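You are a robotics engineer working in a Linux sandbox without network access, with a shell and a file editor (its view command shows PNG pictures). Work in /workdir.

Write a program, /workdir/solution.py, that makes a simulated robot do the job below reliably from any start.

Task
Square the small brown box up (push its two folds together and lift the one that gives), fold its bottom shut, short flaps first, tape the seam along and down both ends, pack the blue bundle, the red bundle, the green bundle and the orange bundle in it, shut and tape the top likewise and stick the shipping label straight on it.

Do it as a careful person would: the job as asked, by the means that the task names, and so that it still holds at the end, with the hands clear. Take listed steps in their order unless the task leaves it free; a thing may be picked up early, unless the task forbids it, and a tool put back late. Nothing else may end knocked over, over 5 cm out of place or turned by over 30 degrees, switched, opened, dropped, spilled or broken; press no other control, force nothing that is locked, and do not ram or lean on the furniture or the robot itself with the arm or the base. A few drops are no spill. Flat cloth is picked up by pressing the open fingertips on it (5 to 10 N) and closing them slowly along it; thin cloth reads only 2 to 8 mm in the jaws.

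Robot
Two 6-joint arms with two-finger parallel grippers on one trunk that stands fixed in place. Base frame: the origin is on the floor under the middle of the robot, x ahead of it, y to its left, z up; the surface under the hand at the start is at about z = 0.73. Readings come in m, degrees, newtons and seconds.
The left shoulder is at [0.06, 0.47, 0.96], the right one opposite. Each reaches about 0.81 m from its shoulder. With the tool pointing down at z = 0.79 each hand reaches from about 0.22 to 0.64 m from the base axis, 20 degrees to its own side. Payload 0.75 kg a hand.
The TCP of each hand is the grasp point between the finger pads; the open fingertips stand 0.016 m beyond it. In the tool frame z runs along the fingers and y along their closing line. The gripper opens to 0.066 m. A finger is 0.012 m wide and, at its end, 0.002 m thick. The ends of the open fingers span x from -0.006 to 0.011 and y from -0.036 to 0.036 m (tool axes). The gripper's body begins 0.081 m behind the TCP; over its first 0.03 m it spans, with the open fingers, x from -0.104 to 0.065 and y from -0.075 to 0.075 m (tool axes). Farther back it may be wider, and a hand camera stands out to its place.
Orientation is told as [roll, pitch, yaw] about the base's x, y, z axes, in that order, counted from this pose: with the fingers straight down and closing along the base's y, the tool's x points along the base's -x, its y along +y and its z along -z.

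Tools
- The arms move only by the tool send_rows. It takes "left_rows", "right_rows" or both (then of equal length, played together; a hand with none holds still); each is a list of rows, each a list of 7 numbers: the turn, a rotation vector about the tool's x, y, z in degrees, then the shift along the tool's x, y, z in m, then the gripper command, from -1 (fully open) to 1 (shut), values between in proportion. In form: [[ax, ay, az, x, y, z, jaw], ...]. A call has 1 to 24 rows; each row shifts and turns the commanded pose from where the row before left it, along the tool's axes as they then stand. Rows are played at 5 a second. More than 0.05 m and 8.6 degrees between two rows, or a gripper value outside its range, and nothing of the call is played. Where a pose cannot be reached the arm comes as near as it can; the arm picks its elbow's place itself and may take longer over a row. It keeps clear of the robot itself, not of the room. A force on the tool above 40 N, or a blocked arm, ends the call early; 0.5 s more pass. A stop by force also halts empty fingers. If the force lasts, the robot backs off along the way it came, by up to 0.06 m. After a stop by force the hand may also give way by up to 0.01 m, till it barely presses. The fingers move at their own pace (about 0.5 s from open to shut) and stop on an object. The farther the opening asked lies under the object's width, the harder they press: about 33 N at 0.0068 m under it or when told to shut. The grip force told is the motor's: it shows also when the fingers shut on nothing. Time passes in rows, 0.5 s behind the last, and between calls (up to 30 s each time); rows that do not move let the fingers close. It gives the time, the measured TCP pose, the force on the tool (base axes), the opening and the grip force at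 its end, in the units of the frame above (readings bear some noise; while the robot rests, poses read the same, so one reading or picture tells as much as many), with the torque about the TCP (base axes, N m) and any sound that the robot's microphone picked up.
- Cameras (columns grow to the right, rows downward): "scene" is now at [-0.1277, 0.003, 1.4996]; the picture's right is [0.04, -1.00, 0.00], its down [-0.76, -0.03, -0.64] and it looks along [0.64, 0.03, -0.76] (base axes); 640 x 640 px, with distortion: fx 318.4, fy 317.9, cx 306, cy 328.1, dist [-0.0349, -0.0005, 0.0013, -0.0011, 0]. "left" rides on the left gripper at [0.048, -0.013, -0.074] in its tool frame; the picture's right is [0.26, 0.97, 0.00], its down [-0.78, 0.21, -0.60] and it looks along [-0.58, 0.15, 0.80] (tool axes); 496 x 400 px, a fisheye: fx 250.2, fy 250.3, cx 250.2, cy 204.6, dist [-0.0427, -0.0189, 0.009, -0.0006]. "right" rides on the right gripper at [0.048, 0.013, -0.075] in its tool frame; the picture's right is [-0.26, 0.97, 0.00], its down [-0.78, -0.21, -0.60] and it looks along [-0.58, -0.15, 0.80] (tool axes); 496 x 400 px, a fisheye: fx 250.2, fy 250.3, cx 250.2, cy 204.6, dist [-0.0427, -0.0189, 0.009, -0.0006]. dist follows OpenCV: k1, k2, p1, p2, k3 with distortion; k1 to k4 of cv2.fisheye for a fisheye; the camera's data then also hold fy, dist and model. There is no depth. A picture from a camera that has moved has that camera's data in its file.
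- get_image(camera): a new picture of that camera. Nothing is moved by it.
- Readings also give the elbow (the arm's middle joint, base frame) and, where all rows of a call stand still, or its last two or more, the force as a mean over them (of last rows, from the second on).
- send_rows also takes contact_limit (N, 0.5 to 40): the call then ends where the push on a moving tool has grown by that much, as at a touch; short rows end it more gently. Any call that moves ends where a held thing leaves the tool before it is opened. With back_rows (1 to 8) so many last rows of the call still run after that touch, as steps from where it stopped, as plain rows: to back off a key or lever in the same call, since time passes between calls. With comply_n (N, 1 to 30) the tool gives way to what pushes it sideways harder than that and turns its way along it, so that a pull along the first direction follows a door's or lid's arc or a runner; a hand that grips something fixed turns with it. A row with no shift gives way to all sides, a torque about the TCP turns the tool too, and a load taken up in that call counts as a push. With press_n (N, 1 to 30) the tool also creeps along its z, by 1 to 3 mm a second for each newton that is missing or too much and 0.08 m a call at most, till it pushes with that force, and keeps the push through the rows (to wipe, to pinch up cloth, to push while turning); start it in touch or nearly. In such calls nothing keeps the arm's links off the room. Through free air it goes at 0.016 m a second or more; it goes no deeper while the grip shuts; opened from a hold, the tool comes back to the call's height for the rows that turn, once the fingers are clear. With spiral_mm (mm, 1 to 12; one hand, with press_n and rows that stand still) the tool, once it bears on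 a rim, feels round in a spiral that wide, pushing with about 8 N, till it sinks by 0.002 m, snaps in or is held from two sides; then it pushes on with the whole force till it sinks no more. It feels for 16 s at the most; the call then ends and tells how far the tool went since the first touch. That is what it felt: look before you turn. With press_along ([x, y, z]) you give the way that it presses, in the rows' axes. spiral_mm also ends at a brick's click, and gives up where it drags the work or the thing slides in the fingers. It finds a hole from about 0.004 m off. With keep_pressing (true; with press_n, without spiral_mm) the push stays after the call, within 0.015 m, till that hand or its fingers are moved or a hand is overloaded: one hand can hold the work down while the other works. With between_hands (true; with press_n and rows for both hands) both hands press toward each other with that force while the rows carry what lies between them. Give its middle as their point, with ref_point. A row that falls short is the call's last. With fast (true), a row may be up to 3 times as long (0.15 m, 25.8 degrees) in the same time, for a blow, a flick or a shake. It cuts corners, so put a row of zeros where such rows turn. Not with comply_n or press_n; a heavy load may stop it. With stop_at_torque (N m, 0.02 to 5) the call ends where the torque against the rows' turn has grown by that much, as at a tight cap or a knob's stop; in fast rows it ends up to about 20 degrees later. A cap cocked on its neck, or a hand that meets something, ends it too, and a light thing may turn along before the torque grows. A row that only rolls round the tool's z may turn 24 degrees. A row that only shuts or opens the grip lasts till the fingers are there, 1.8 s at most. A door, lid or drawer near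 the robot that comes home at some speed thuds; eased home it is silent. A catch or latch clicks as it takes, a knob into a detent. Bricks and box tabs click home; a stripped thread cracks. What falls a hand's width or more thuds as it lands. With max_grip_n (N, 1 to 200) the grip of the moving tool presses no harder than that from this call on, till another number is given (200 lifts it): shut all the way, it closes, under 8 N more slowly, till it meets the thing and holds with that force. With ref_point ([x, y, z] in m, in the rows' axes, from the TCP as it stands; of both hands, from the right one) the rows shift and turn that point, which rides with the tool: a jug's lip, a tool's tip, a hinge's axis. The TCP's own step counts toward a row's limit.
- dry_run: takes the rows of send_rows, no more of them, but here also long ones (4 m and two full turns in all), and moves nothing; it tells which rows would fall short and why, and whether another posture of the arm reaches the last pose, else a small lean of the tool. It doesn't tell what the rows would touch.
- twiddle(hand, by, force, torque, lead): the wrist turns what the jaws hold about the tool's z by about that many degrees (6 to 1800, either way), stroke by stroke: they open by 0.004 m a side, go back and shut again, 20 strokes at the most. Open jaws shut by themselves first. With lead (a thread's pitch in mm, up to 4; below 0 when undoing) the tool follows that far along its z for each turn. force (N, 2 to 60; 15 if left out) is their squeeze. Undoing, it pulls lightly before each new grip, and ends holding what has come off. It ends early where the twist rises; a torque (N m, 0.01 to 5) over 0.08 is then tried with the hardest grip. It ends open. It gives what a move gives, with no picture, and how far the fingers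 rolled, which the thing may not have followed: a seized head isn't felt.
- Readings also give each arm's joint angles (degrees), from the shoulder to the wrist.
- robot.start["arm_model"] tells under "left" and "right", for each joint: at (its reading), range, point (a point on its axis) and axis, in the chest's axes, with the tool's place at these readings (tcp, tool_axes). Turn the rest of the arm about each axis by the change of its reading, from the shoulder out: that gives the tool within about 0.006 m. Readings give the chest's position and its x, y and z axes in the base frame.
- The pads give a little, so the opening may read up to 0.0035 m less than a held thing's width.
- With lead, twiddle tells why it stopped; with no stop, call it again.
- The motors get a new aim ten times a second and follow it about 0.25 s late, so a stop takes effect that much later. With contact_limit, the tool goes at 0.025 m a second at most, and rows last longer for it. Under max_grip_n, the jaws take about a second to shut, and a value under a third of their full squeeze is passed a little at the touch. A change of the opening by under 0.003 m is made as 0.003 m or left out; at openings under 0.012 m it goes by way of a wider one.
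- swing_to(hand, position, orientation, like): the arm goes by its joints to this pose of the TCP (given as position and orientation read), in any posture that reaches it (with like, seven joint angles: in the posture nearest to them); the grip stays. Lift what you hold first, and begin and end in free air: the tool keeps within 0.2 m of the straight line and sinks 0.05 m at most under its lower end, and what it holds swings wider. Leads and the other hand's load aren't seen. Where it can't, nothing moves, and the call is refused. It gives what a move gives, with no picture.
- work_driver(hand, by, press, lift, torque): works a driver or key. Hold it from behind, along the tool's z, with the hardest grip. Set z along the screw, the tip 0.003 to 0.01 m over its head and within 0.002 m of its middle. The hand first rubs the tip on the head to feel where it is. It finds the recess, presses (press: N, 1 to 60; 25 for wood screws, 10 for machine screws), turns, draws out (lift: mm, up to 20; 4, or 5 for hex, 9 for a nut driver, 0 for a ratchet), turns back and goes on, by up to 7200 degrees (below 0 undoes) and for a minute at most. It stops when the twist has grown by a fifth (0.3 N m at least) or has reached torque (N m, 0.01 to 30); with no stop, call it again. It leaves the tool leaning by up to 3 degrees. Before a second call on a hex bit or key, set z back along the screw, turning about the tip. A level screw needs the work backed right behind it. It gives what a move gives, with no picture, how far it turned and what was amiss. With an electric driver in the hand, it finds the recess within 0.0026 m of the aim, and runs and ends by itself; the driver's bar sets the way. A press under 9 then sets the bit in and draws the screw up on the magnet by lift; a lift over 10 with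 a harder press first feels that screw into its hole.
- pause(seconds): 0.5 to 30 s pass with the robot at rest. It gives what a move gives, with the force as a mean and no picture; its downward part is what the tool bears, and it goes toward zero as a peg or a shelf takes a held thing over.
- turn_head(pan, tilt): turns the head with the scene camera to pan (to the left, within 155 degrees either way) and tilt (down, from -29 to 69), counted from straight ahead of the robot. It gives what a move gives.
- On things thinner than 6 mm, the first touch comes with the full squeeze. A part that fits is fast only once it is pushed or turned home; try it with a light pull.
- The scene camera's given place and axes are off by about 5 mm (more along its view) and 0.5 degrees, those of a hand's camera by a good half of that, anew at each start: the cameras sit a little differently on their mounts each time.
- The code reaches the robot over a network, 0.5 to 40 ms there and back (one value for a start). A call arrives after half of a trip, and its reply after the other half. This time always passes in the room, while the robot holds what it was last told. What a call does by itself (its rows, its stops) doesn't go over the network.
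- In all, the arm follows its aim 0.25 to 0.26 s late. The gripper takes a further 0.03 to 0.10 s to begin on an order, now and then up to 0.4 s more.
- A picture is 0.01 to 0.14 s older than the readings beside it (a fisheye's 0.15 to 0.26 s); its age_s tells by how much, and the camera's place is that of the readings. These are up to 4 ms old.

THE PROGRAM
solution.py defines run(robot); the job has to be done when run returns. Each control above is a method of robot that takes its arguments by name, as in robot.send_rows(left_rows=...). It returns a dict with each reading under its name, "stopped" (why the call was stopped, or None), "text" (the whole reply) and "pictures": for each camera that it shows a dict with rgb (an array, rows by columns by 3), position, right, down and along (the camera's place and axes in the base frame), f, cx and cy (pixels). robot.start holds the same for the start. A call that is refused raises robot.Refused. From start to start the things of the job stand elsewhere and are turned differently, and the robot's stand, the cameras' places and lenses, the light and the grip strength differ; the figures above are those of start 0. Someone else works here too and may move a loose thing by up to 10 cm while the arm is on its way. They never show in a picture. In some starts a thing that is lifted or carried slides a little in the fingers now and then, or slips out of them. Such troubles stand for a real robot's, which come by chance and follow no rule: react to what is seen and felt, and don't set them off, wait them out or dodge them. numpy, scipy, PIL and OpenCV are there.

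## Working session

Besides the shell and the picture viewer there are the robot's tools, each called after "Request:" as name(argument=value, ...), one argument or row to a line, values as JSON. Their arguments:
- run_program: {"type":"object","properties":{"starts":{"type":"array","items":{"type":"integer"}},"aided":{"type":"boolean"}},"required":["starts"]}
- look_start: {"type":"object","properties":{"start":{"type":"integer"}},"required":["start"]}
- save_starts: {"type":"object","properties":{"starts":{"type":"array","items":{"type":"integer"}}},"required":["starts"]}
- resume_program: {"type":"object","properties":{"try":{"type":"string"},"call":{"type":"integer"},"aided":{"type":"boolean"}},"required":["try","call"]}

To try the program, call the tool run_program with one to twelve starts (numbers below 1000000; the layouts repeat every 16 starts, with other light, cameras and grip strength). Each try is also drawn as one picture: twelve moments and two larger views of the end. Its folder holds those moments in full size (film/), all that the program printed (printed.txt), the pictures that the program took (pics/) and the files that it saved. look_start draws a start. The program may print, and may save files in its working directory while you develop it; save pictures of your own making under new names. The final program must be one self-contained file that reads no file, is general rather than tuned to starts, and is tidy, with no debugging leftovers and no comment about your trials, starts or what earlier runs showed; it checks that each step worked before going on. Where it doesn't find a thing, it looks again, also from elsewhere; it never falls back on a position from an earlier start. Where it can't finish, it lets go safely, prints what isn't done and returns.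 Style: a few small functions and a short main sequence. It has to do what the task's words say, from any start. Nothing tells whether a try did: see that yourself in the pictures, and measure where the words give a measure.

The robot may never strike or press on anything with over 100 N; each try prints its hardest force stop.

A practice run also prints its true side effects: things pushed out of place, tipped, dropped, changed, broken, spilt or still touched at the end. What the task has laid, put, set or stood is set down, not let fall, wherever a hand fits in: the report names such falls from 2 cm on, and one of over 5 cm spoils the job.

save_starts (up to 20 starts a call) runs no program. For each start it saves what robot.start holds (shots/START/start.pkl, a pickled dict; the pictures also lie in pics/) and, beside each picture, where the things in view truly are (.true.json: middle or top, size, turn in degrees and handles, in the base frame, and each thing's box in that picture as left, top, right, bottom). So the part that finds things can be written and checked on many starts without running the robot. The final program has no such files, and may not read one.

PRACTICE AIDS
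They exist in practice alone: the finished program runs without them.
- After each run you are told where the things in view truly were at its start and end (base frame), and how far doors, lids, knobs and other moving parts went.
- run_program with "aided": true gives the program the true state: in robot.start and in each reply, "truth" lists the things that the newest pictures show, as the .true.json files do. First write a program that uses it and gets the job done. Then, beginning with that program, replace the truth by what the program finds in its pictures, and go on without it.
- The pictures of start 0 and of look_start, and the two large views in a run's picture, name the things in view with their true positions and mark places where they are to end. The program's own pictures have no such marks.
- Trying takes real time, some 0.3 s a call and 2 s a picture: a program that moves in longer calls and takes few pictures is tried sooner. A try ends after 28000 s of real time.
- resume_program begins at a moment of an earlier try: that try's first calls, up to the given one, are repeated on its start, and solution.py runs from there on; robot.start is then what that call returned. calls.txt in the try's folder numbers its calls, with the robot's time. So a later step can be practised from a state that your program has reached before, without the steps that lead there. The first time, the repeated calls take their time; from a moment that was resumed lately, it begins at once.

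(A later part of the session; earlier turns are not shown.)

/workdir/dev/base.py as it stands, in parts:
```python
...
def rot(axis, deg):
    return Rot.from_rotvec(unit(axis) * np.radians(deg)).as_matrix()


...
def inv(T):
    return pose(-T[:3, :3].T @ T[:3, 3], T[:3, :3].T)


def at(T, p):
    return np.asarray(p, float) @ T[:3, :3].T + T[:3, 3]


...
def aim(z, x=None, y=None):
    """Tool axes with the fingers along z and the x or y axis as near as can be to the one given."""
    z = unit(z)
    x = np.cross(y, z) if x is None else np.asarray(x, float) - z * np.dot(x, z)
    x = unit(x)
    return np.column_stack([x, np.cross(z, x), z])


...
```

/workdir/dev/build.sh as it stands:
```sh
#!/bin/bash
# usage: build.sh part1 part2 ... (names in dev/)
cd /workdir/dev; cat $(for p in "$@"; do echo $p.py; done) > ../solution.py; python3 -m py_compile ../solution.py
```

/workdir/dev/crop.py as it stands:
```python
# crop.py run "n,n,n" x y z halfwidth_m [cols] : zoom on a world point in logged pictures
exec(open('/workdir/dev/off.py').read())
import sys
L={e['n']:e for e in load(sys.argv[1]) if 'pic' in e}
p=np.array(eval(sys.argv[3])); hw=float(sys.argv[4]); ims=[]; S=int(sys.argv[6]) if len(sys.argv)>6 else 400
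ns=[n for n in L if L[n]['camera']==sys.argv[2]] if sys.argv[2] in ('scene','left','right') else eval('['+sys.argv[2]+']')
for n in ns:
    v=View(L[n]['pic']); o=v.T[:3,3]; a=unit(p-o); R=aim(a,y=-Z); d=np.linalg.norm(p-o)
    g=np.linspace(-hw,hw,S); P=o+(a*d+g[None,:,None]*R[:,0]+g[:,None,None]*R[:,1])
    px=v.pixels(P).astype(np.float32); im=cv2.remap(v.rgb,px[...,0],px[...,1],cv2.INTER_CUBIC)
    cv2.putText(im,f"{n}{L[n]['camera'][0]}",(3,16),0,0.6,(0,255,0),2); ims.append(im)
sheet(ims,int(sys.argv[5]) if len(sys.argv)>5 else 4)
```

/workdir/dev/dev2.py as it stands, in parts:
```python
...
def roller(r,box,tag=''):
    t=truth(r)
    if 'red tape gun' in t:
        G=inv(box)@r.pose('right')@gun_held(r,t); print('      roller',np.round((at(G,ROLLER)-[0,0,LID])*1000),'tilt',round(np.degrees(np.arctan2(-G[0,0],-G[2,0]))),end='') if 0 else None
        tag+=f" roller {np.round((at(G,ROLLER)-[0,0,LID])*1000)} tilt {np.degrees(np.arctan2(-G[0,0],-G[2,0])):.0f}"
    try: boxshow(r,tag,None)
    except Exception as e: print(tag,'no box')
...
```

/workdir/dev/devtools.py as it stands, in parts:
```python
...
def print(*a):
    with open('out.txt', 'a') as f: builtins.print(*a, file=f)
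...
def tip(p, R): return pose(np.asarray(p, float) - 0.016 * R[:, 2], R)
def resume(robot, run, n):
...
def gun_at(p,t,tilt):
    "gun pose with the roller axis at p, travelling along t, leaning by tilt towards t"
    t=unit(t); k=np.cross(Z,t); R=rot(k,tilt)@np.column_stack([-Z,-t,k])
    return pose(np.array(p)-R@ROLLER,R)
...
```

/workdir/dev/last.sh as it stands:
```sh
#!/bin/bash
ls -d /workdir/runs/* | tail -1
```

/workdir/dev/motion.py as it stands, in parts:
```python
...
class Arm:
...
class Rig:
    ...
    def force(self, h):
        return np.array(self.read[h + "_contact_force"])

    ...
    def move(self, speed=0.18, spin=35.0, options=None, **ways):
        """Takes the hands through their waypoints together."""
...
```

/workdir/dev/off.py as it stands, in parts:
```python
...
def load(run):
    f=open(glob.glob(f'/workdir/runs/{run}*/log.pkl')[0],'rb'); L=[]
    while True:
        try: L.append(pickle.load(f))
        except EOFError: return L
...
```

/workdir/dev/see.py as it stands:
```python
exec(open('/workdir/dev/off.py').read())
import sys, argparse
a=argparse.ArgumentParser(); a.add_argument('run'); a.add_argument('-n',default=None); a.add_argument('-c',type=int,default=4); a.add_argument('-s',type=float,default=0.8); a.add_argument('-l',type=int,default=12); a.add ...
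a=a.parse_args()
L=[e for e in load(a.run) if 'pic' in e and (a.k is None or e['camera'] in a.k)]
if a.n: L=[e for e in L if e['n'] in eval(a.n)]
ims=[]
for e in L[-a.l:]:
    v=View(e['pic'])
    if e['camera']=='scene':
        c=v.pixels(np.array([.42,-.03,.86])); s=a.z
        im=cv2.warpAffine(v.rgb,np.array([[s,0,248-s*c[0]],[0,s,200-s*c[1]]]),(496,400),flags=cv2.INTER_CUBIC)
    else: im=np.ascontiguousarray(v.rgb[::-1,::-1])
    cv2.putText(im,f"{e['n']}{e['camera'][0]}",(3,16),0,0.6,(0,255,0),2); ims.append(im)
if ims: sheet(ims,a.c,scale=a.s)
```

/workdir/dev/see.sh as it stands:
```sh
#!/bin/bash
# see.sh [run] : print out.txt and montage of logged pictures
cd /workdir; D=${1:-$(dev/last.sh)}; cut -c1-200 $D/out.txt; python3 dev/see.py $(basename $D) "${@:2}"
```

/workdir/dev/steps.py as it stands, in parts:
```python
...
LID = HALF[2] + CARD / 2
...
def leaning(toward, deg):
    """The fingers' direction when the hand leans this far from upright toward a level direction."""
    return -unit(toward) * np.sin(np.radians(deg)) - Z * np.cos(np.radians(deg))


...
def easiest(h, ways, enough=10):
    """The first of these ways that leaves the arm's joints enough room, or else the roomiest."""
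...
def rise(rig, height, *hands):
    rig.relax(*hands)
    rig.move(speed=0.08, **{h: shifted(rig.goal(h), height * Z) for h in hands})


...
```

Request:
resume_program(
  try="042_start15",
  call=224,
  aided=true,
)

```text
start 15: the program crashed; ended at 299 s after 74 calls; force stops 0; side effects: ship gun is still touched; picture: runs/043_start15/film.png
truly, at the start (base frame, m): small brown box middle [0.446, 0.022, 0.732], turned -90.0 degrees; blue bundle middle [0.291, 0.351, 0.78], turned -101.0 degrees; small brown box inside top [0.391, 0.022, 0.816], turned -90.0 degrees; red bundle middle [0.411, 0.281, 0.78], turned -86.0 degrees; green bundle middle [0.484, 0.33, 0.78], turned -79.0 degrees; orange bundle middle [0.586, 0.354, 0.78], turned 112.0 degrees; shipping label middle [0.521, -0.34, 0.805], turned -90.0 degrees; small brown box left bottom flap middle [0.347, 0.05, 0.739], turned to 0.0 degrees (shut 90.0, open 0.0); small brown box front bottom flap middle [0.343, 0.022, 0.732], turned to 0.0 degrees (shut 90.0, open 0.0); small brown box left wall middle [0.446, 0.05, 0.739], turned to 2.0 degrees (shut 90.0, open 0.0); small brown box back bottom flap middle [0.343, -0.142, 0.741], turned to 0.0 degrees (shut 90.0, open 0.0); small brown box back wall middle [0.446, -0.142, 0.741], turned to 178.0 degrees (shut 90.0, open 0.0); small brown box left top flap middle [0.545, 0.05, 0.739], turned to 0.0 degrees (shut 90.0, open 0.0); small brown box front top flap middle [0.549, 0.022, 0.732], turned to 0.0 degrees (shut 90.0, open 0.0); small brown box back top flap middle [0.549, -0.142, 0.741], turned to 0.0 degrees (shut 90.0, open 0.0); leaflet middle [0.735, -0.06, 0.863], turned -90.0 degrees
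truly, at the end (base frame, m): small brown box middle [0.328, -0.151, 0.874], turned -40.0 degrees; blue bundle middle [0.291, 0.351, 0.78], turned -101.0 degrees; small brown box inside top [0.381, -0.086, 0.929], turned -40.0 degrees; red bundle middle [0.401, 0.338, 0.78], turned -85.0 degrees; green bundle middle [0.484, 0.33, 0.78], turned -79.0 degrees; orange bundle middle [0.586, 0.354, 0.78], turned 112.0 degrees; shipping label middle [0.521, -0.34, 0.805], turned -90.0 degrees; red tape gun middle [0.444, -0.137, 1.076], turned 131.0 degrees; small brown box left bottom flap middle [0.329, -0.044, 0.929], turned to 92.4 degrees (shut 90.0, open 0.0); small brown box back bottom flap middle [0.414, -0.057, 0.935], turned to 89.9 degrees (shut 90.0, open 0.0); small brown box back wall middle [0.44, -0.025, 0.874], turned to 92.3 degrees (shut 90.0, open 0.0); small brown box left wall middle [0.298, -0.016, 0.874], turned to 87.7 degrees (shut 90.0, open 0.0); small brown box front bottom flap middle [0.354, -0.118, 0.935], turned to 90.1 degrees (shut 90.0, open 0.0); small brown box right bottom flap middle [0.439, -0.131, 0.929], turned to 91.7 degrees (shut 90.0, open 0.0); small brown box right wall middle [0.47, -0.159, 0.874], turned to 87.7 degrees (shut 90.0, open 0.0); small brown box left top flap middle [0.298, -0.016, 0.775], turned to 0.0 degrees (shut 90.0, open 0.0)
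truly, parts that move: small brown box left bottom flap turns from 90 (shut) to 0 (open) degrees: 0 at the start, 0 to 92.5 on the way, 92.4 at the end; small brown box front bottom flap turns from 90 (shut) to 0 (open) degrees: 0 at the start, -1.4 to 90.4 on the way, 90.1 at the end; small brown box left wall turns from 90 (shut) to 0 (open) degrees: 2 at the start, 2 to 90.1 on the way, 87.7 at the end; small brown box back bottom flap turns from 90 (shut) to 0 (open) degrees: 0 at the start, 0 to 90.3 on the way, 89.9 at the end; small brown box back wall turns from 90 (shut) to 0 (open) degrees: 178 at the start, 89.9 to 178 on the way, 92.3 at the end; small brown box left top flap turns from 90 (shut) to 0 (open) degrees: 0 at the start, 0 to 0 on the way, 0 at the end; small brown box front top flap turns from 90 (shut) to 0 (open) degrees: 0 at the start, -1.4 to 2.7 on the way, 1.3 at the end; small brown box back top flap turns from 90 (shut) to 0 (open) degrees: 0 at the start, -1.6 to 2.7 on the way, 0.4 at the end
Traceback (most recent call last):
  File "solution.py", line 577, in run
    r.move(left=shifted(r.goal('left'),-0.09*box[:3,1])); r.grip(left=1); r.enter('left',w); r.move(left=w[1:],speed=0.05); note(r)
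                                                                          ~~~~~~~^^^^^^^^^^
  File "solution.py", line 249, in enter
    raise Failed(f"the {h} arm cannot follow its way")
<run_path>.Failed: the left arm cannot follow its way
```

```bash
cd /workdir; dev/see.sh "" -l 10 -s 0.6 -c 5
```

```text
[231] -10[array([0., 0., 0., 0., 0., 0.]), array([0., 0., 0., 0., 0., 0.])] box=[ 0.384 -0.087  0.874] az=141 Z=[ 0.  0. -1.] th=87.7 Bb1 Bt2 fb1 ft0 lb92 rb92 | l[-1 -1  1] r[ 1 -1  1]
[233] 3[array([-0.1,  0.1, -0.2, -0.1,  0.1,  0.2]), array([ 0.1,  0.1, -0. ,  0.1,  0.1, -0.1])] box=[ 0.384 -0.086  0.874] az=141 Z=[ 0.  0. -1.] th=87.7 Bb2 Bt2 fb1 ft0 lb92 rb92 | l[-5 -1  0] r[0 
[235] 10[array([-0.2,  0.3, -0.5, -0.2,  0.3,  0.2]), array([ 0.1,  0.1, -0. , -0. ,  0.1, -0. ])] box=[ 0.384 -0.086  0.874] az=141 Z=[ 0.  0. -1.] th=87.7 Bb8 Bt2 fb8 ft0 lb92 rb92 | l[-3 -1 -1] r[0
[237] 18[array([-0.4,  0.3, -0.5,  0.1,  0.1, -0.1]), array([ 0.1,  0. ,  0.1, -0.1, -0. ,  0. ])] box=[ 0.385 -0.087  0.874] az=140 Z=[-0. -0. -1.] th=87.7 Bb13 Bt1 fb16 ft0 lb92 rb92 | l[ 0  1 -1] r
[239] 28[array([-0.4,  0.3, -0.5,  0. , -0. ,  0.2]), array([ 0.1,  0.1,  0.1, -0.1, -0. ,  0. ])] box=[ 0.383 -0.089  0.874] az=140 Z=[ 0. -0. -1.] th=87.7 Bb19 Bt0 fb30 ft1 lb92 rb92 | l[2 2 2] r[1 
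[241] 38[array([-0.2,  0.3, -0.3,  0. , -0.3, -0. ]), array([ 0.1,  0.1,  0.2, -0. ,  0.1, -0. ])] box=[ 0.382 -0.09   0.874] az=140 Z=[-0. -0. -1.] th=87.6 Bb34 Bt-2 fb43 ft3 lb92 rb92 rt0 | l[ 0 -2 
[243] 50[array([-0.3,  0.2, -0. ,  0.2, -0.4, -0.2]), array([ 0.2,  0. ,  0.2, -0.2,  0.1,  0.3])] box=[ 0.382 -0.09   0.874] az=140 Z=[ 0.  0. -1.] th=87.7 Bb49 Bt-2 fb54 ft3 lb92 lt0 rb92 | l[-1 -2 
[245] 62[array([-0.5,  0.2, -0.2,  0.1,  0. , -0.1]), array([ 0.3, -0. ,  0.2, -0.2, -0. ,  0.5])] box=[ 0.383 -0.089  0.874] az=140 Z=[ 0.  0. -1.] th=87.7 Bb64 Bt0 fb68 ft2 lb92 rb92 | l[ 0 -1 -2] r
[247] 70[array([-0.5,  0.1, -0.2,  0.2,  0.1, -0.1]), array([ 0.4, -0.1,  0.2,  0.1, -0.2,  0.3])] box=[ 0.384 -0.088  0.874] az=140 Z=[ 0.  0. -1.] th=87.7 Bb71 Bt0 fb75 ft1 lb92 rb92 | l[-2 -2  1] r
[249] 80[array([-0.6, -0. ,  0. ,  0.2, -0. , -0.2]), array([ 0.5, -0.2,  0.3,  0.2, -0. ,  0.2])] box=[ 0.384 -0.088  0.874] az=140 Z=[ 0.  0. -1.] th=87.7 Bb87 Bt0 fb86 ft1 lb92 rb92 | l[-4 -2 -2] r
[251] 88[array([-0.6, -0. ,  0. ,  0.2, -0. , -0.2]), array([ 0.5, -0.2,  0.3,  0.2, -0. ,  0.2])] box=[ 0.384 -0.088  0.874] az=140 Z=[-0.  0. -1.] th=87.8 Bb90 Bt0 fb90 ft1 lb92 rb92 | l[-3 -3  1] r
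[253] 97[array([-0.6, -0. ,  0. ,  0.2, -0. , -0.2]), array([ 0.5, -0.2,  0.3,  0.2, -0. ,  0.2])] box=[ 0.386 -0.086  0.874] az=140 Z=[-0. -0. -1.] th=87.8 Bb90 Bt3 fb90 ft-1 lb92 rb92 | l[ 1 -1  8] 
[258]  box=[ 0.384 -0.088  0.874] az=140 Z=[ 0. -0. -1.] th=87.7 Bb53 fb53 ft1 lb92 rb92 rt0 | l[0 0 1] r[0 0 0]
[282]  box=[ 0.384 -0.088  0.874] az=140 Z=[ 0.  0. -1.] th=87.7 Bb88 fb90 lb92 lt0 rb92 | l[ 2 -1 17] r[-2  5 -6]
[284] (-0.15, -0.055, -10) roller [-144.    1.  -64.] tilt -10 box=[ 0.384 -0.088  0.874] az=140 Z=[ 0.  0. -1.] th=87.7 Bb89 fb90 lb92 lt0 rb92 | l[ 2 -2 16] r[ -2   3 -10]
[288] (-0.11, -0.055, -10) roller [-131.    2.  -52.] tilt -8 box=[ 0.384 -0.088  0.874] az=140 Z=[ 0.  0. -1.] th=87.7 Bb89 fb90 lb92 lt0 rb92 | l[ 2 -2 16] r[ 11 -16   4]
[290] (-0.11, -0.005, -10) roller [-130.    2.   -6.] tilt -9 box=[ 0.384 -0.088  0.874] az=140 Z=[ 0.  0. -1.] th=87.7 Bb89 fb90 lb92 lt0 rb92 | l[ 2 -2 16] r[  9 -15   0]
[292] (-0.08, 0.003, -10) roller [-82.  -4.  10.] tilt -10 box=[ 0.384 -0.088  0.874] az=140 Z=[-0.  0. -1.] th=87.7 Bb90 Bt0 fb90 lb92 lt0 | l[ 2 -2 16] r[ 2 -2  8]
[294] (0.0, 0.002, -10) roller [-4. -5. 10.] tilt -10 box=[ 0.384 -0.088  0.874] az=140 Z=[-0.  0. -1.] th=87.7 Bb90 Bt0 fb90 lb92 lt0 | l[ 2 -2 15] r[ 3 -2  9]
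   SOUND 295 ['heard: rip']
[[-0.7706  0.5519 -0.3186  0.4696]
 [ 0.6373  0.6674 -0.3853 -0.0313]
 [ 0.     -0.5    -0.866   1.0106]
 [ 0.      0.      0.      1.    ]]
```

View /tmp/m.png

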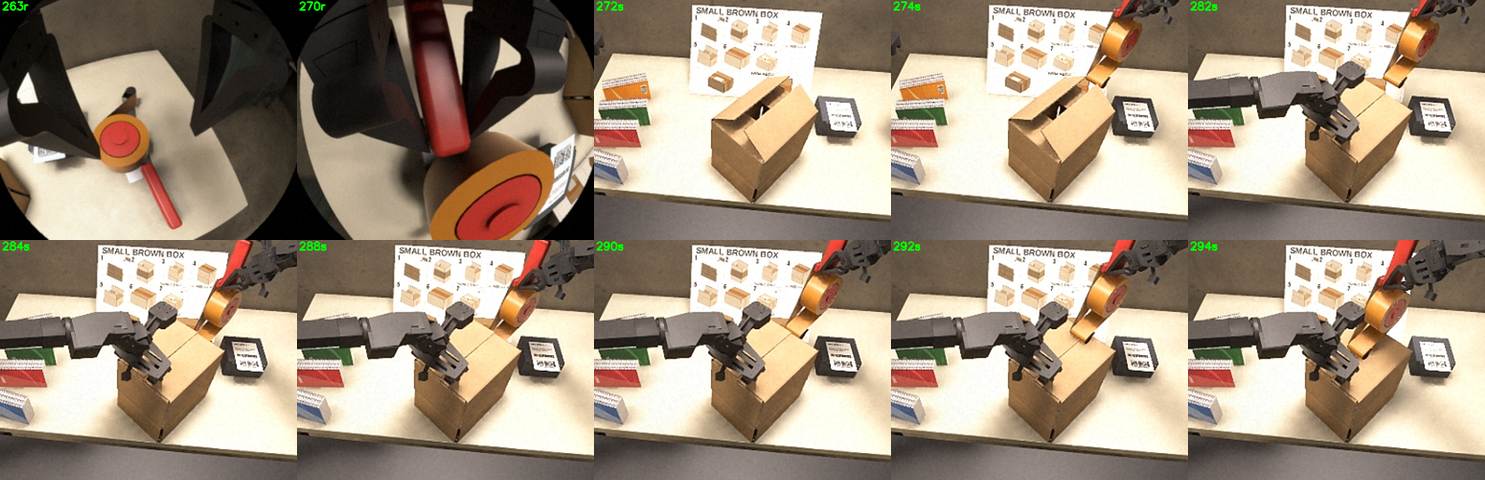

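```bash
cd /workdir; python3 - <<'E'
s=open('dev/dev2.py').read()
s+='''
_note=note
def note(r,tag=''): _note(r,tag.split('[')[0])
'''
open('dev/dev2.py','w').write(s)
E
python3 dev/crop.py 043 288,290,292,294 0.43,-0.125,0.95 0.11 4 450; python3 - <<'E'
exec(open('/workdir/dev/off.py').read())
for run,ns in (('043',range(283,297)),('041',range(285,304))):
  for e in load(run):
    if e['n'] in ns and e['name']=='send_rows': print(run,e['n'],e['read']['time_s'],[l for l in e['read']['text'].split('\n') if 'heard' in l or 'touch' in l],e['read']['right_contact_force'],e['read']['right_orientation'])
    if e['n'] in ns and e['name']=='get_image':
        g=[t for t in e['read']['truth'] if 'gun' in t['name']]
        if e['n'] in (288,294,302): print('   ',g)
E
```

```text
043 283 283.6 [] [10.2, 3.9, -3.3] [14.2, -44.1, 40.8]
043 285 284.3 [] [4.3, 2.3, -7.1] [14.7, -44.9, 39.9]
043 286 285.1 [] [1.2, 1.0, -8.5] [14.5, -45.4, 40.2]
043 287 286.6 [] [13.6, -0.1, -2.7] [12.2, -45.8, 40.2]
    [{'name': 'red tape gun', 'centre': [0.536, -0.22, 1.016], 'size': [0.307, 0.125, 0.058], 'yaw': 133.0, 'tilt': 91, 'foot_top_z': [0.853, 1.178], 'handles': [[0.536, -0.221, 1.111]]}]
043 289 288.6 [] [3.9, -3.2, -9.5] [12.5, -45.5, 40.0]
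043 291 291.8 [] [10.2, 2.9, 1.0] [14.5, -46.0, 39.5]
043 293 294.5 [] [9.2, 5.1, 2.0] [14.9, -46.1, 38.8]
    [{'name': 'red tape gun', 'centre': [0.445, -0.137, 1.076], 'size': [0.307, 0.125, 0.058], 'yaw': 131.0, 'tilt': 91, 'foot_top_z': [0.912, 1.24], 'handles': [[0.445, -0.14, 1.171]]}]
043 295 295.9 ['heard: rip'] [7.0, 3.8, 1.4] [14.9, -46.1, 38.8]
043 296 297.1 [] [6.8, 4.1, 1.0] [14.9, -46.1, 38.8]
041 287 286.0 ['heard: rip'] [12.3, -0.1, -2.4] [12.4, -45.2, 35.3]
    [{'name': 'red tape gun', 'centre': [0.497, -0.206, 1.017], 'size': [0.307, 0.125, 0.058], 'yaw': 128.0, 'tilt': 91, 'foot_top_z': [0.855, 1.18], 'handles': [[0.495, -0.206, 1.112]]}]
041 289 287.8 [] [4.6, -2.5, -8.5] [12.6, -44.7, 34.9]
041 291 289.4 ['heard: rip'] [-6.8, -4.8, -7.7] [14.0, -45.0, 34.5]
041 293 290.3 [] [6.2, -0.5, -3.4] [13.9, -45.1, 34.5]
    [{'name': 'red tape gun', 'centre': [0.493, -0.2, 1.076], 'size': [0.307, 0.125, 0.058], 'yaw': 128.0, 'tilt': 91, 'foot_top_z': [0.913, 1.238], 'handles': [[0.492, -0.201, 1.171]]}]
041 295 291.7 [] [9.1, 3.2, 2.0] [14.6, -45.1, 34.3]
041 297 293.1 ['heard: rip'] [8.7, 3.7, 2.7] [14.7, -45.5, 34.1]
041 299 294.9 ['heard: rip'] [8.1, 4.7, 2.9] [15.4, -45.9, 33.6]
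041 301 296.4 ['heard: rip'] [6.1, 3.0, 2.8] [15.6, -45.6, 33.4]
    [{'name': 'red tape gun', 'centre': [0.412, -0.116, 1.075], 'size': [0.307, 0.125, 0.058], 'yaw': 127.0, 'tilt': 91, 'foot_top_z': [0.911, 1.239], 'handles': [[0.413, -0.12, 1.17]]}]
041 303 298.4 [] [5.2, 2.9, 1.5] [15.6, -45.6, 33.4]
```

View /tmp/m.png

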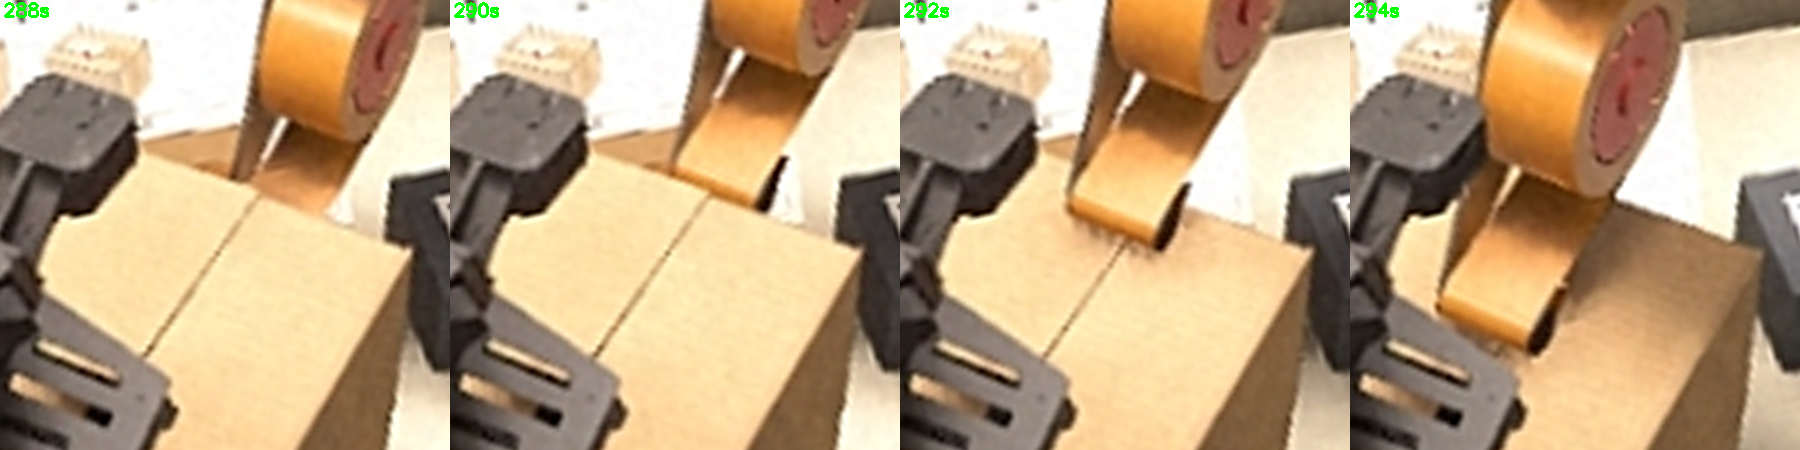

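```bash
cd /workdir
cat > dev/e24.py <<'E'
def run(robot):
    r = resume(robot,'043',286); H=r.mem['H']; box=r.mem['box']; d=box[:3,0]
    def go(*pts,speed=0.04,load=None):
        if load is not None: r.arm['right'].load=box[:3,:3]@[load[0],0,load[1]]
        r.move(right=[gun_at(box,*p)@inv(H) for p in pts],speed=speed,spin=20); roller(r,box,str(pts[-1])+str(load)+str(np.round(r.force('right'))))
    go((-.128,-.05,-10))
    for f in (2,4,6,8): go((-.128,-.05,-10),load=(f,0))
    go((-.128,-.005,-10)); go((-.127,0.003,-10),load=(4,-3),speed=0.02); go((-.122,0.009,-10),load=(3,-6),speed=0.02); go((-.11,.0115,-10),load=(2,-10),speed=0.02)
    go((-.07,.0115,-10)); go((0.0,.0115,-10))
    rise(r,0.05,'left')
    def way(flip,k):
        R=rot(box[:3,1],k)@aim(leaning(-box[:3,1],27),y=flip*box[:3,1])
        return [tip(at(box,[x,-0.07,LID+z]),R) for x,z in ((0.085,0.04),(0.05,0.02),(0.05,0))]
    w=easiest('left',(way(f,k) for k in (10,15,20) for f in (-1,1)))
    r.arm['left'].jaw=0.8; r.move(left=w,speed=0.06); r.arm['left'].load=-14*Z; r.move(left=w[-1]); note(r)
    go((.05,.0115,15)); go((.105,.0115,50))
E
dev/build.sh base motion devtools steps dev2 e24; python3 dev/fake.py 043 286
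```

```text
dry ok: calls 30 time 26
```

Request:
resume_program(
  try="043_start15",
  call=286,
  aided=true,
)

```text
start 15: the program ran to its end; ended at 313 s after 30 calls; force stops 0; side effects: ship back bottom is still touched; ship gun is still touched; picture: runs/044_start15/film.png
truly, at the start (base frame, m): small brown box middle [0.446, 0.022, 0.732], turned -90.0 degrees; blue bundle middle [0.291, 0.351, 0.78], turned -101.0 degrees; small brown box inside top [0.391, 0.022, 0.816], turned -90.0 degrees; red bundle middle [0.411, 0.281, 0.78], turned -86.0 degrees; green bundle middle [0.484, 0.33, 0.78], turned -79.0 degrees; orange bundle middle [0.586, 0.354, 0.78], turned 112.0 degrees; shipping label middle [0.521, -0.34, 0.805], turned -90.0 degrees; small brown box left bottom flap middle [0.347, 0.05, 0.739], turned to 0.0 degrees (shut 90.0, open 0.0); small brown box front bottom flap middle [0.343, 0.022, 0.732], turned to 0.0 degrees (shut 90.0, open 0.0); small brown box left wall middle [0.446, 0.05, 0.739], turned to 2.0 degrees (shut 90.0, open 0.0); small brown box back bottom flap middle [0.343, -0.142, 0.741], turned to 0.0 degrees (shut 90.0, open 0.0); small brown box back wall middle [0.446, -0.142, 0.741], turned to 178.0 degrees (shut 90.0, open 0.0); small brown box left top flap middle [0.545, 0.05, 0.739], turned to 0.0 degrees (shut 90.0, open 0.0); small brown box front top flap middle [0.549, 0.022, 0.732], turned to 0.0 degrees (shut 90.0, open 0.0); small brown box back top flap middle [0.549, -0.142, 0.741], turned to 0.0 degrees (shut 90.0, open 0.0); leaflet middle [0.735, -0.06, 0.863], turned -90.0 degrees
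truly, at the end (base frame, m): small brown box middle [0.262, -0.007, 0.874], turned -56.0 degrees; blue bundle middle [0.291, 0.351, 0.78], turned -101.0 degrees; small brown box inside top [0.331, 0.041, 0.929], turned -56.0 degrees; red bundle middle [0.401, 0.338, 0.78], turned -85.0 degrees; green bundle middle [0.484, 0.33, 0.78], turned -79.0 degrees; orange bundle middle [0.586, 0.354, 0.78], turned 112.0 degrees; shipping label middle [0.521, -0.34, 0.805], turned -90.0 degrees; small brown box back bottom flap middle [0.37, 0.059, 0.934], turned to 90.3 degrees (shut 90.0, open 0.0); red tape gun middle [0.244, 0.015, 1.071], turned -43.0 degrees; small brown box front bottom flap middle [0.296, 0.016, 0.941], turned to 81.1 degrees (shut 90.0, open 0.0); small brown box back wall middle [0.404, 0.083, 0.874], turned to 92.4 degrees (shut 90.0, open 0.0); small brown box left bottom flap middle [0.292, 0.095, 0.929], turned to 92.3 degrees (shut 90.0, open 0.0); small brown box left wall middle [0.27, 0.13, 0.874], turned to 87.6 degrees (shut 90.0, open 0.0); small brown box back top flap middle [0.404, 0.082, 0.771], turned to 1.4 degrees (shut 90.0, open 0.0); small brown box front top flap middle [0.262, -0.007, 0.771], turned to 0.1 degrees (shut 90.0, open 0.0); small brown box left top flap middle [0.27, 0.13, 0.775], turned to -0.0 degrees (shut 90.0, open 0.0)
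truly, parts that move: small brown box left bottom flap turns from 90 (shut) to 0 (open) degrees: 0 at the start, 0 to 92.4 on the way, 92.3 at the end; small brown box front bottom flap turns from 90 (shut) to 0 (open) degrees: 0 at the start, 0 to 90.4 on the way, 81.1 at the end; small brown box left wall turns from 90 (shut) to 0 (open) degrees: 2 at the start, 2 to 91.8 on the way, 87.6 at the end; small brown box back bottom flap turns from 90 (shut) to 0 (open) degrees: 0 at the start, 0 to 90.3 on the way, 90.3 at the end; small brown box back wall turns from 90 (shut) to 0 (open) degrees: 178 at the start, 88.2 to 178 on the way, 92.4 at the end; small brown box left top flap turns from 90 (shut) to 0 (open) degrees: 0 at the start, 0 to 0 on the way, -0 at the end; small brown box front top flap turns from 90 (shut) to 0 (open) degrees: 0 at the start, -1.4 to 2.7 on the way, 0.1 at the end; small brown box back top flap turns from 90 (shut) to 0 (open) degrees: 0 at the start, -1.6 to 2.7 on the way, 1.4 at the end
```

```bash
cd /workdir; sed 's/box=.*th=/th=/' $(dev/last.sh)/out.txt | cut -c1-170; python3 dev/crop.py 044 298,300,304,306,308,313,315,317 0.39,-0.09,0.96 0.17 4 400
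```

```text
[288] (-0.128, -0.05, -10)None[12.  2. -2.] roller [-133.   -2.  -47.] tilt -10 th=87.7 Bb89 fb90 lb92 lt0 rb92 | l[ 2 -2 16] r[ 4 -4  2]
[290] (-0.128, -0.05, -10)(2, 0)[12.  2. -2.] roller [-133.   -1.  -48.] tilt -9 th=87.7 Bb89 fb90 lb92 lt0 rb92 | l[ 2 -2 16] r[ 4 -4  2]
[292] (-0.128, -0.05, -10)(4, 0)[10. -1. -5.] roller [-132.   -0.  -48.] tilt -9 th=87.7 Bb89 fb90 lb92 lt0 rb92 | l[ 2 -2 16] r[ 2 -2  2]
   SOUND 293 ['heard: rip']
[294] (-0.128, -0.05, -10)(6, 0)[11. -2. -4.] roller [-130.   -2.  -48.] tilt -9 th=87.7 Bb89 fb90 lb92 lt0 rb92 | l[ 2 -2 16] r[ 1 -1  2]
[296] (-0.128, -0.05, -10)(8, 0)[14. -0. -1.] roller [-127.   -1.  -47.] tilt -9 th=87.7 Bb89 fb90 lb92 lt0 rb92 | l[ 2 -2 16] r[-2  3  3]
   SOUND 297 ['heard: rip']
[298] (-0.128, -0.005, -10)None[ 4. -3. -9.] roller [-123.   -2.   -5.] tilt -9 th=87.7 Bb89 fb90 lb92 lt0 rb92 | l[ 2 -2 16] r[-4  5  1]
[300] (-0.127, 0.003, -10)(4, -3)[ 4. -0. -6.] roller [-122.    0.    1.] tilt -10 th=87.7 Bb89 fb90 lb92 lt0 rb92 | l[ 2 -2 16] r[-4  4 -2]
[302] (-0.122, 0.009, -10)(3, -6)[ 2. -1. -7.] roller [-123.    4.    1.] tilt -10 th=87.7 Bb89 fb90 lb92 lt0 rb92 | l[ 2 -2 16] r[-2 -1 -8]
[304] (-0.11, 0.0115, -10)(2, -10)[14.  1. -1.] roller [-123.    9.   -8.] tilt -9 th=87.7 Bb89 fb90 lb92 lt0 rb92 | l[ 2 -2 16] r[  5 -10 -18]
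[306] (-0.07, 0.0115, -10)None[18. -3. -0.] roller [-116.   14.   -8.] tilt -7 th=87.7 Bb90 fb90 lb92 lt0 rb92 | l[ 1 -1 16] r[ 20 -28 -16]
[308] (0.0, 0.0115, -10)None[17. -6. -0.] roller [-70.  28.  -7.] tilt -5 th=91.8 Bb90 fb90 lb92 lt0 rb92 | l[-4 -3 16] r[ 29 -35 -15]
[312]  th=87.7 Bb90 Bt1 fb53 lb92 rb91 | l[0 0 2] r[ -2  -1 -15]
[314] (0.05, 0.0115, 15)None[  1. -15.  -9.] roller [ 15.  17. -12.] tilt 16 th=87.6 Bb90 Bt1 fb52 lb92 rb91 | l[-1  0  2] r[ 16 -16 -19]
[316] (0.105, 0.0115, 50)None[ 1. -9. -1.] roller [100.  19.   5.] tilt 49 th=87.6 Bb90 Bt1 fb81 lb92 rb91 | l[-2  1  1] r[ -7   1 -10]Traceback (most recent call last):
  File "/workdir/dev/crop.py", line 8, in <module>
    v=View(L[n]['pic']); o=v.T[:3,3]; a=unit(p-o); R=aim(a,y=-Z); d=np.linalg.norm(p-o)
           ~^^^
KeyError: 313
```

View /tmp/m.png

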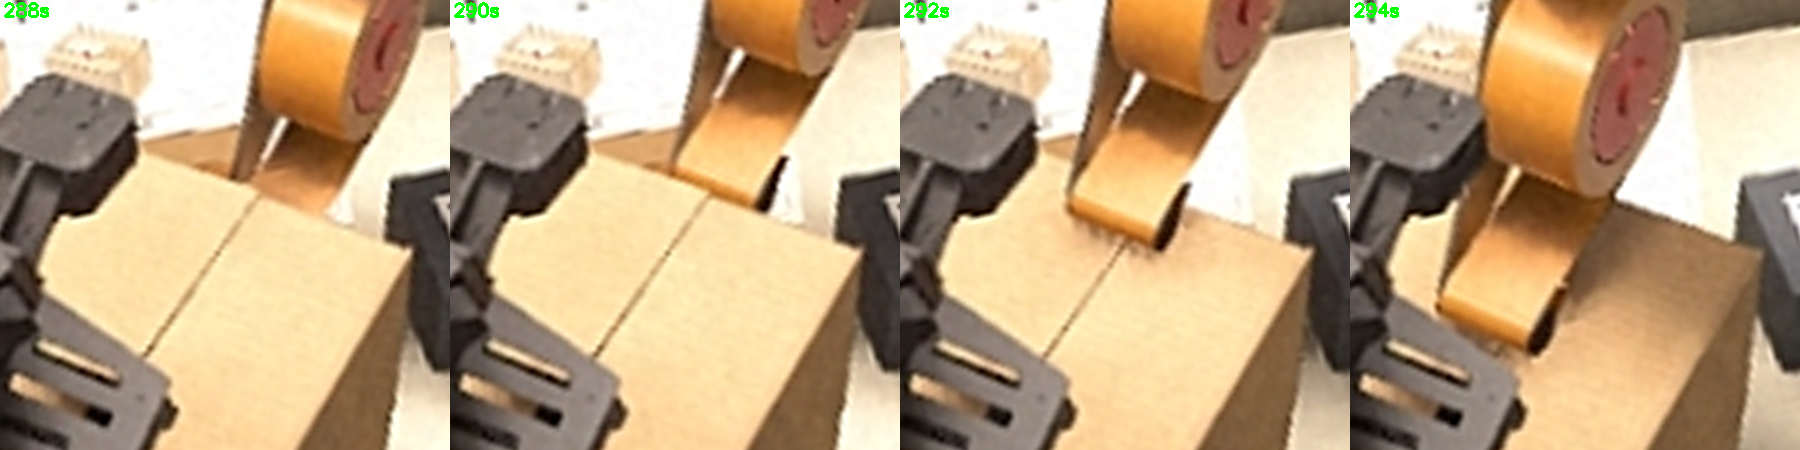

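```bash
cd /workdir
sed -i 's/^for n in ns:/for n in [n for n in ns if n in L]:/' dev/crop.py
cat > dev/e24.py <<'E'
def run(robot):
    r = resume(robot,'044',288); H=r.mem['H']; box=r.mem['box']; d=box[:3,0]
    def go(*pts,speed=0.04,load=None):
        if load is not None: r.arm['right'].load=box[:3,:3]@[load[0],0,load[1]]
        r.move(right=[gun_at(box,*p)@inv(H) for p in pts],speed=speed,spin=20); roller(r,box,str(pts[-1])+str(load)+str(np.round(r.force('right'))))
    go((-.128,-.054,-10),load=(9,0),speed=0.008); go((-.128,-.01,-10)); go((-.128,-.008,-10),load=(0,0),speed=0.004)
    go((-.128,.017,-10),(-.104,.017,-10)); go((-.104,.0115,-10),load=(1,-9),speed=0.01)
    go((-.06,.0115,-10)); go((0.0,.0115,-10))
    rise(r,0.05,'left')
    def way(flip,k):
        R=rot(box[:3,1],k)@aim(leaning(-box[:3,1],27),y=flip*box[:3,1])
        return [tip(at(box,[x,-0.07,LID+z]),R) for x,z in ((0.085,0.04),(0.05,0.02),(0.05,0))]
    w=easiest('left',(way(f,k) for k in (10,15,20) for f in (-1,1)))
    r.arm['left'].jaw=0.8; r.move(left=w,speed=0.06); r.arm['left'].load=-14*Z; r.move(left=w[-1]); note(r)
    go((.05,.0115,15)); go((.105,.0115,50)); go((.132,.0115,66)); go((.128,-.01,66),load=(-9,-1),speed=0.02); go((.128,-.055,66))
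E
dev/build.sh base motion devtools steps dev2 e24; python3 dev/fake.py 044 288
```

```text
dry ok: calls 28 time 30
```

Request:
resume_program(
  try="044_start15",
  call=288,
  aided=true,
)

```text
start 15: the program ran to its end; ended at 317 s after 28 calls; force stops 0; side effects: ship back bottom is still touched; ship gun is still touched; picture: runs/045_start15/film.png
truly, at the start (base frame, m): small brown box middle [0.446, 0.022, 0.732], turned -90.0 degrees; blue bundle middle [0.291, 0.351, 0.78], turned -101.0 degrees; small brown box inside top [0.391, 0.022, 0.816], turned -90.0 degrees; red bundle middle [0.411, 0.281, 0.78], turned -86.0 degrees; green bundle middle [0.484, 0.33, 0.78], turned -79.0 degrees; orange bundle middle [0.586, 0.354, 0.78], turned 112.0 degrees; shipping label middle [0.521, -0.34, 0.805], turned -90.0 degrees; small brown box left bottom flap middle [0.347, 0.05, 0.739], turned to 0.0 degrees (shut 90.0, open 0.0); small brown box front bottom flap middle [0.343, 0.022, 0.732], turned to 0.0 degrees (shut 90.0, open 0.0); small brown box left wall middle [0.446, 0.05, 0.739], turned to 2.0 degrees (shut 90.0, open 0.0); small brown box back bottom flap middle [0.343, -0.142, 0.741], turned to 0.0 degrees (shut 90.0, open 0.0); small brown box back wall middle [0.446, -0.142, 0.741], turned to 178.0 degrees (shut 90.0, open 0.0); small brown box left top flap middle [0.545, 0.05, 0.739], turned to 0.0 degrees (shut 90.0, open 0.0); small brown box front top flap middle [0.549, 0.022, 0.732], turned to 0.0 degrees (shut 90.0, open 0.0); small brown box back top flap middle [0.549, -0.142, 0.741], turned to 0.0 degrees (shut 90.0, open 0.0); leaflet middle [0.735, -0.06, 0.863], turned -90.0 degrees
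truly, at the end (base frame, m): small brown box middle [0.328, -0.151, 0.874], turned -40.0 degrees; blue bundle middle [0.291, 0.351, 0.78], turned -101.0 degrees; small brown box inside top [0.381, -0.086, 0.929], turned -40.0 degrees; red bundle middle [0.401, 0.338, 0.78], turned -85.0 degrees; green bundle middle [0.484, 0.33, 0.78], turned -79.0 degrees; orange bundle middle [0.586, 0.354, 0.78], turned 112.0 degrees; shipping label middle [0.521, -0.34, 0.805], turned -90.0 degrees; red tape gun middle [0.216, 0.055, 0.986], turned -39.0 degrees; small brown box back bottom flap middle [0.413, -0.058, 0.934], turned to 90.3 degrees (shut 90.0, open 0.0); small brown box left bottom flap middle [0.329, -0.045, 0.929], turned to 92.4 degrees (shut 90.0, open 0.0); small brown box back wall middle [0.44, -0.025, 0.874], turned to 92.3 degrees (shut 90.0, open 0.0); small brown box left wall middle [0.298, -0.017, 0.874], turned to 87.7 degrees (shut 90.0, open 0.0); small brown box front bottom flap middle [0.354, -0.119, 0.934], turned to 90.3 degrees (shut 90.0, open 0.0); small brown box right bottom flap middle [0.439, -0.132, 0.929], turned to 91.7 degrees (shut 90.0, open 0.0); small brown box right wall middle [0.47, -0.159, 0.874], turned to 87.7 degrees (shut 90.0, open 0.0); small brown box left top flap middle [0.298, -0.017, 0.775], turned to 0.0 degrees (shut 90.0, open 0.0)
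truly, parts that move: small brown box left bottom flap turns from 90 (shut) to 0 (open) degrees: 0 at the start, 0 to 92.4 on the way, 92.4 at the end; small brown box front bottom flap turns from 90 (shut) to 0 (open) degrees: 0 at the start, 0 to 90.4 on the way, 90.3 at the end; small brown box left wall turns from 90 (shut) to 0 (open) degrees: 2 at the start, 2 to 87.7 on the way, 87.7 at the end; small brown box back bottom flap turns from 90 (shut) to 0 (open) degrees: 0 at the start, 0 to 90.3 on the way, 90.3 at the end; small brown box back wall turns from 90 (shut) to 0 (open) degrees: 178 at the start, 92.3 to 178 on the way, 92.3 at the end; small brown box left top flap turns from 90 (shut) to 0 (open) degrees: 0 at the start, 0 to 0 on the way, 0 at the end; small brown box front top flap turns from 90 (shut) to 0 (open) degrees: 0 at the start, 0 to 0 on the way, 0 at the end; small brown box back top flap turns from 90 (shut) to 0 (open) degrees: 0 at the start, 0 to 0 on the way, 0 at the end
```

```bash
cd /workdir; sed 's/box=\(.\{22\}\).*th=/\1 th=/' $(dev/last.sh)/out.txt | cut -c1-190; python3 dev/crop.py 045 $(seq -s, 295 330) 0.37,-0.07,0.96 0.19 5 360
```

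```text
   SOUND 289 ['heard: rip']
[290] (-0.128, -0.054, -10)(9, 0)[14.  0. -2.] roller [-124.   -3.  -53.] tilt -9 [ 0.384 -0.088  0.874] th=87.7 Bb90 fb90 lb92 lt0 rb92 | l[ 2 -2 16] r[-3  6  1]
   SOUND 291 ['heard: rip']
[292] (-0.128, -0.01, -10)None[  5.  -3. -10.] roller [-121.    1.   -8.] tilt -10 [ 0.384 -0.088  0.874] th=87.7 Bb90 fb90 lb92 lt0 rb92 | l[ 2 -2 16] r[-6  8  1]
[294] (-0.128, -0.008, -10)(0, 0)[ 0. -1. -8.] roller [-128.   -1.   -6.] tilt -10 [ 0.384 -0.088  0.874] th=87.7 Bb90 fb90 lb92 lt0 rb92 | l[ 2 -2 16] r[-1  0  3]
[296] (-0.104, 0.017, -10)None[12.  4. -1.] roller [-107.   -1.   16.] tilt -10 [ 0.384 -0.088  0.874] th=87.7 Bb90 fb90 lb92 lt0 rb92 | l[ 2 -2 16] r[ 2 -2  1]
   SOUND 297 ['heard: rip']
[298] (-0.104, 0.0115, -10)(1, -9)[8. 3. 5.] roller [-102.    1.    9.] tilt -11 [ 0.384 -0.088  0.874] th=87.7 Bb90 fb90 lb92 lt0 rb92 | l[ 2 -2 16] r[-1 -2 -2]
   SOUND 299 ['heard: rip']
[300] (-0.06, 0.0115, -10)None[8. 3. 5.] roller [-59.  -1.   9.] tilt -11 [ 0.384 -0.088  0.874] th=87.7 Bb90 fb90 lb92 lt0 rb92 | l[ 2 -2 15] r[ 0 -2 -2]
   SOUND 301 ['heard: rip, rip']
[302] (0.0, 0.0115, -10)None[8. 4. 5.] roller [1. 2. 8.] tilt -11 [ 0.384 -0.088  0.874] th=87.7 Bb90 fb90 lb92 lt0 rb92 | l[ 2 -2 15] r[-1 -2 -2]
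[306]  [ 0.384 -0.088  0.874] th=87.7 Bb90 fb90 lb92 lt0 rb92 | l[1 0 2] r[-1 -3 -2]
   SOUND 307 ['heard: rip, rip']
[308] (0.05, 0.0115, 15)None[-1. -6.  1.] roller [47.  1. 12.] tilt 14 [ 0.384 -0.088  0.874] th=87.7 Bb90 fb90 lb92 lt0 rb92 | l[1 0 2] r[ 0 -1  1]
   SOUND 309 ['heard: rip, rip']
[310] (0.105, 0.0115, 50)None[  1. -10.   0.] roller [100.   4.  11.] tilt 50 [ 0.384 -0.088  0.874] th=87.7 Bb90 fb90 lb92 lt0 rb92 | l[1 0 2] r[ 1 -2 -6]
   SOUND 311 ['heard: rip']
[312] (0.132, 0.0115, 66)None[  2. -13.  -5.] roller [135.   6. -10.] tilt 64 [ 0.384 -0.088  0.874] th=87.7 Bb90 fb90 lb92 lt0 rb92 | l[1 0 2] r[ -4  -1 -20]
   SOUND 313 ['heard: rip']
[314] (0.128, -0.01, 66)(-9, -1)[-6. 12. -2.] roller [118.  -1. -21.] tilt 64 [ 0.384 -0.088  0.874] th=87.7 Bb90 fb90 lb92 lt0 rb92 | l[1 0 2] r[ 9 -4 -8]
   SOUND 315 ['heard: rip']
[316] (0.128, -0.055, 66)None[-6.  5. -1.] roller [118.  -3. -58.] tilt 63 [ 0.384 -0.088  0.874] th=87.7 Bb90 fb90 lb92 lt0 rb92 | l[1 0 2] r[11 -4  1]
```

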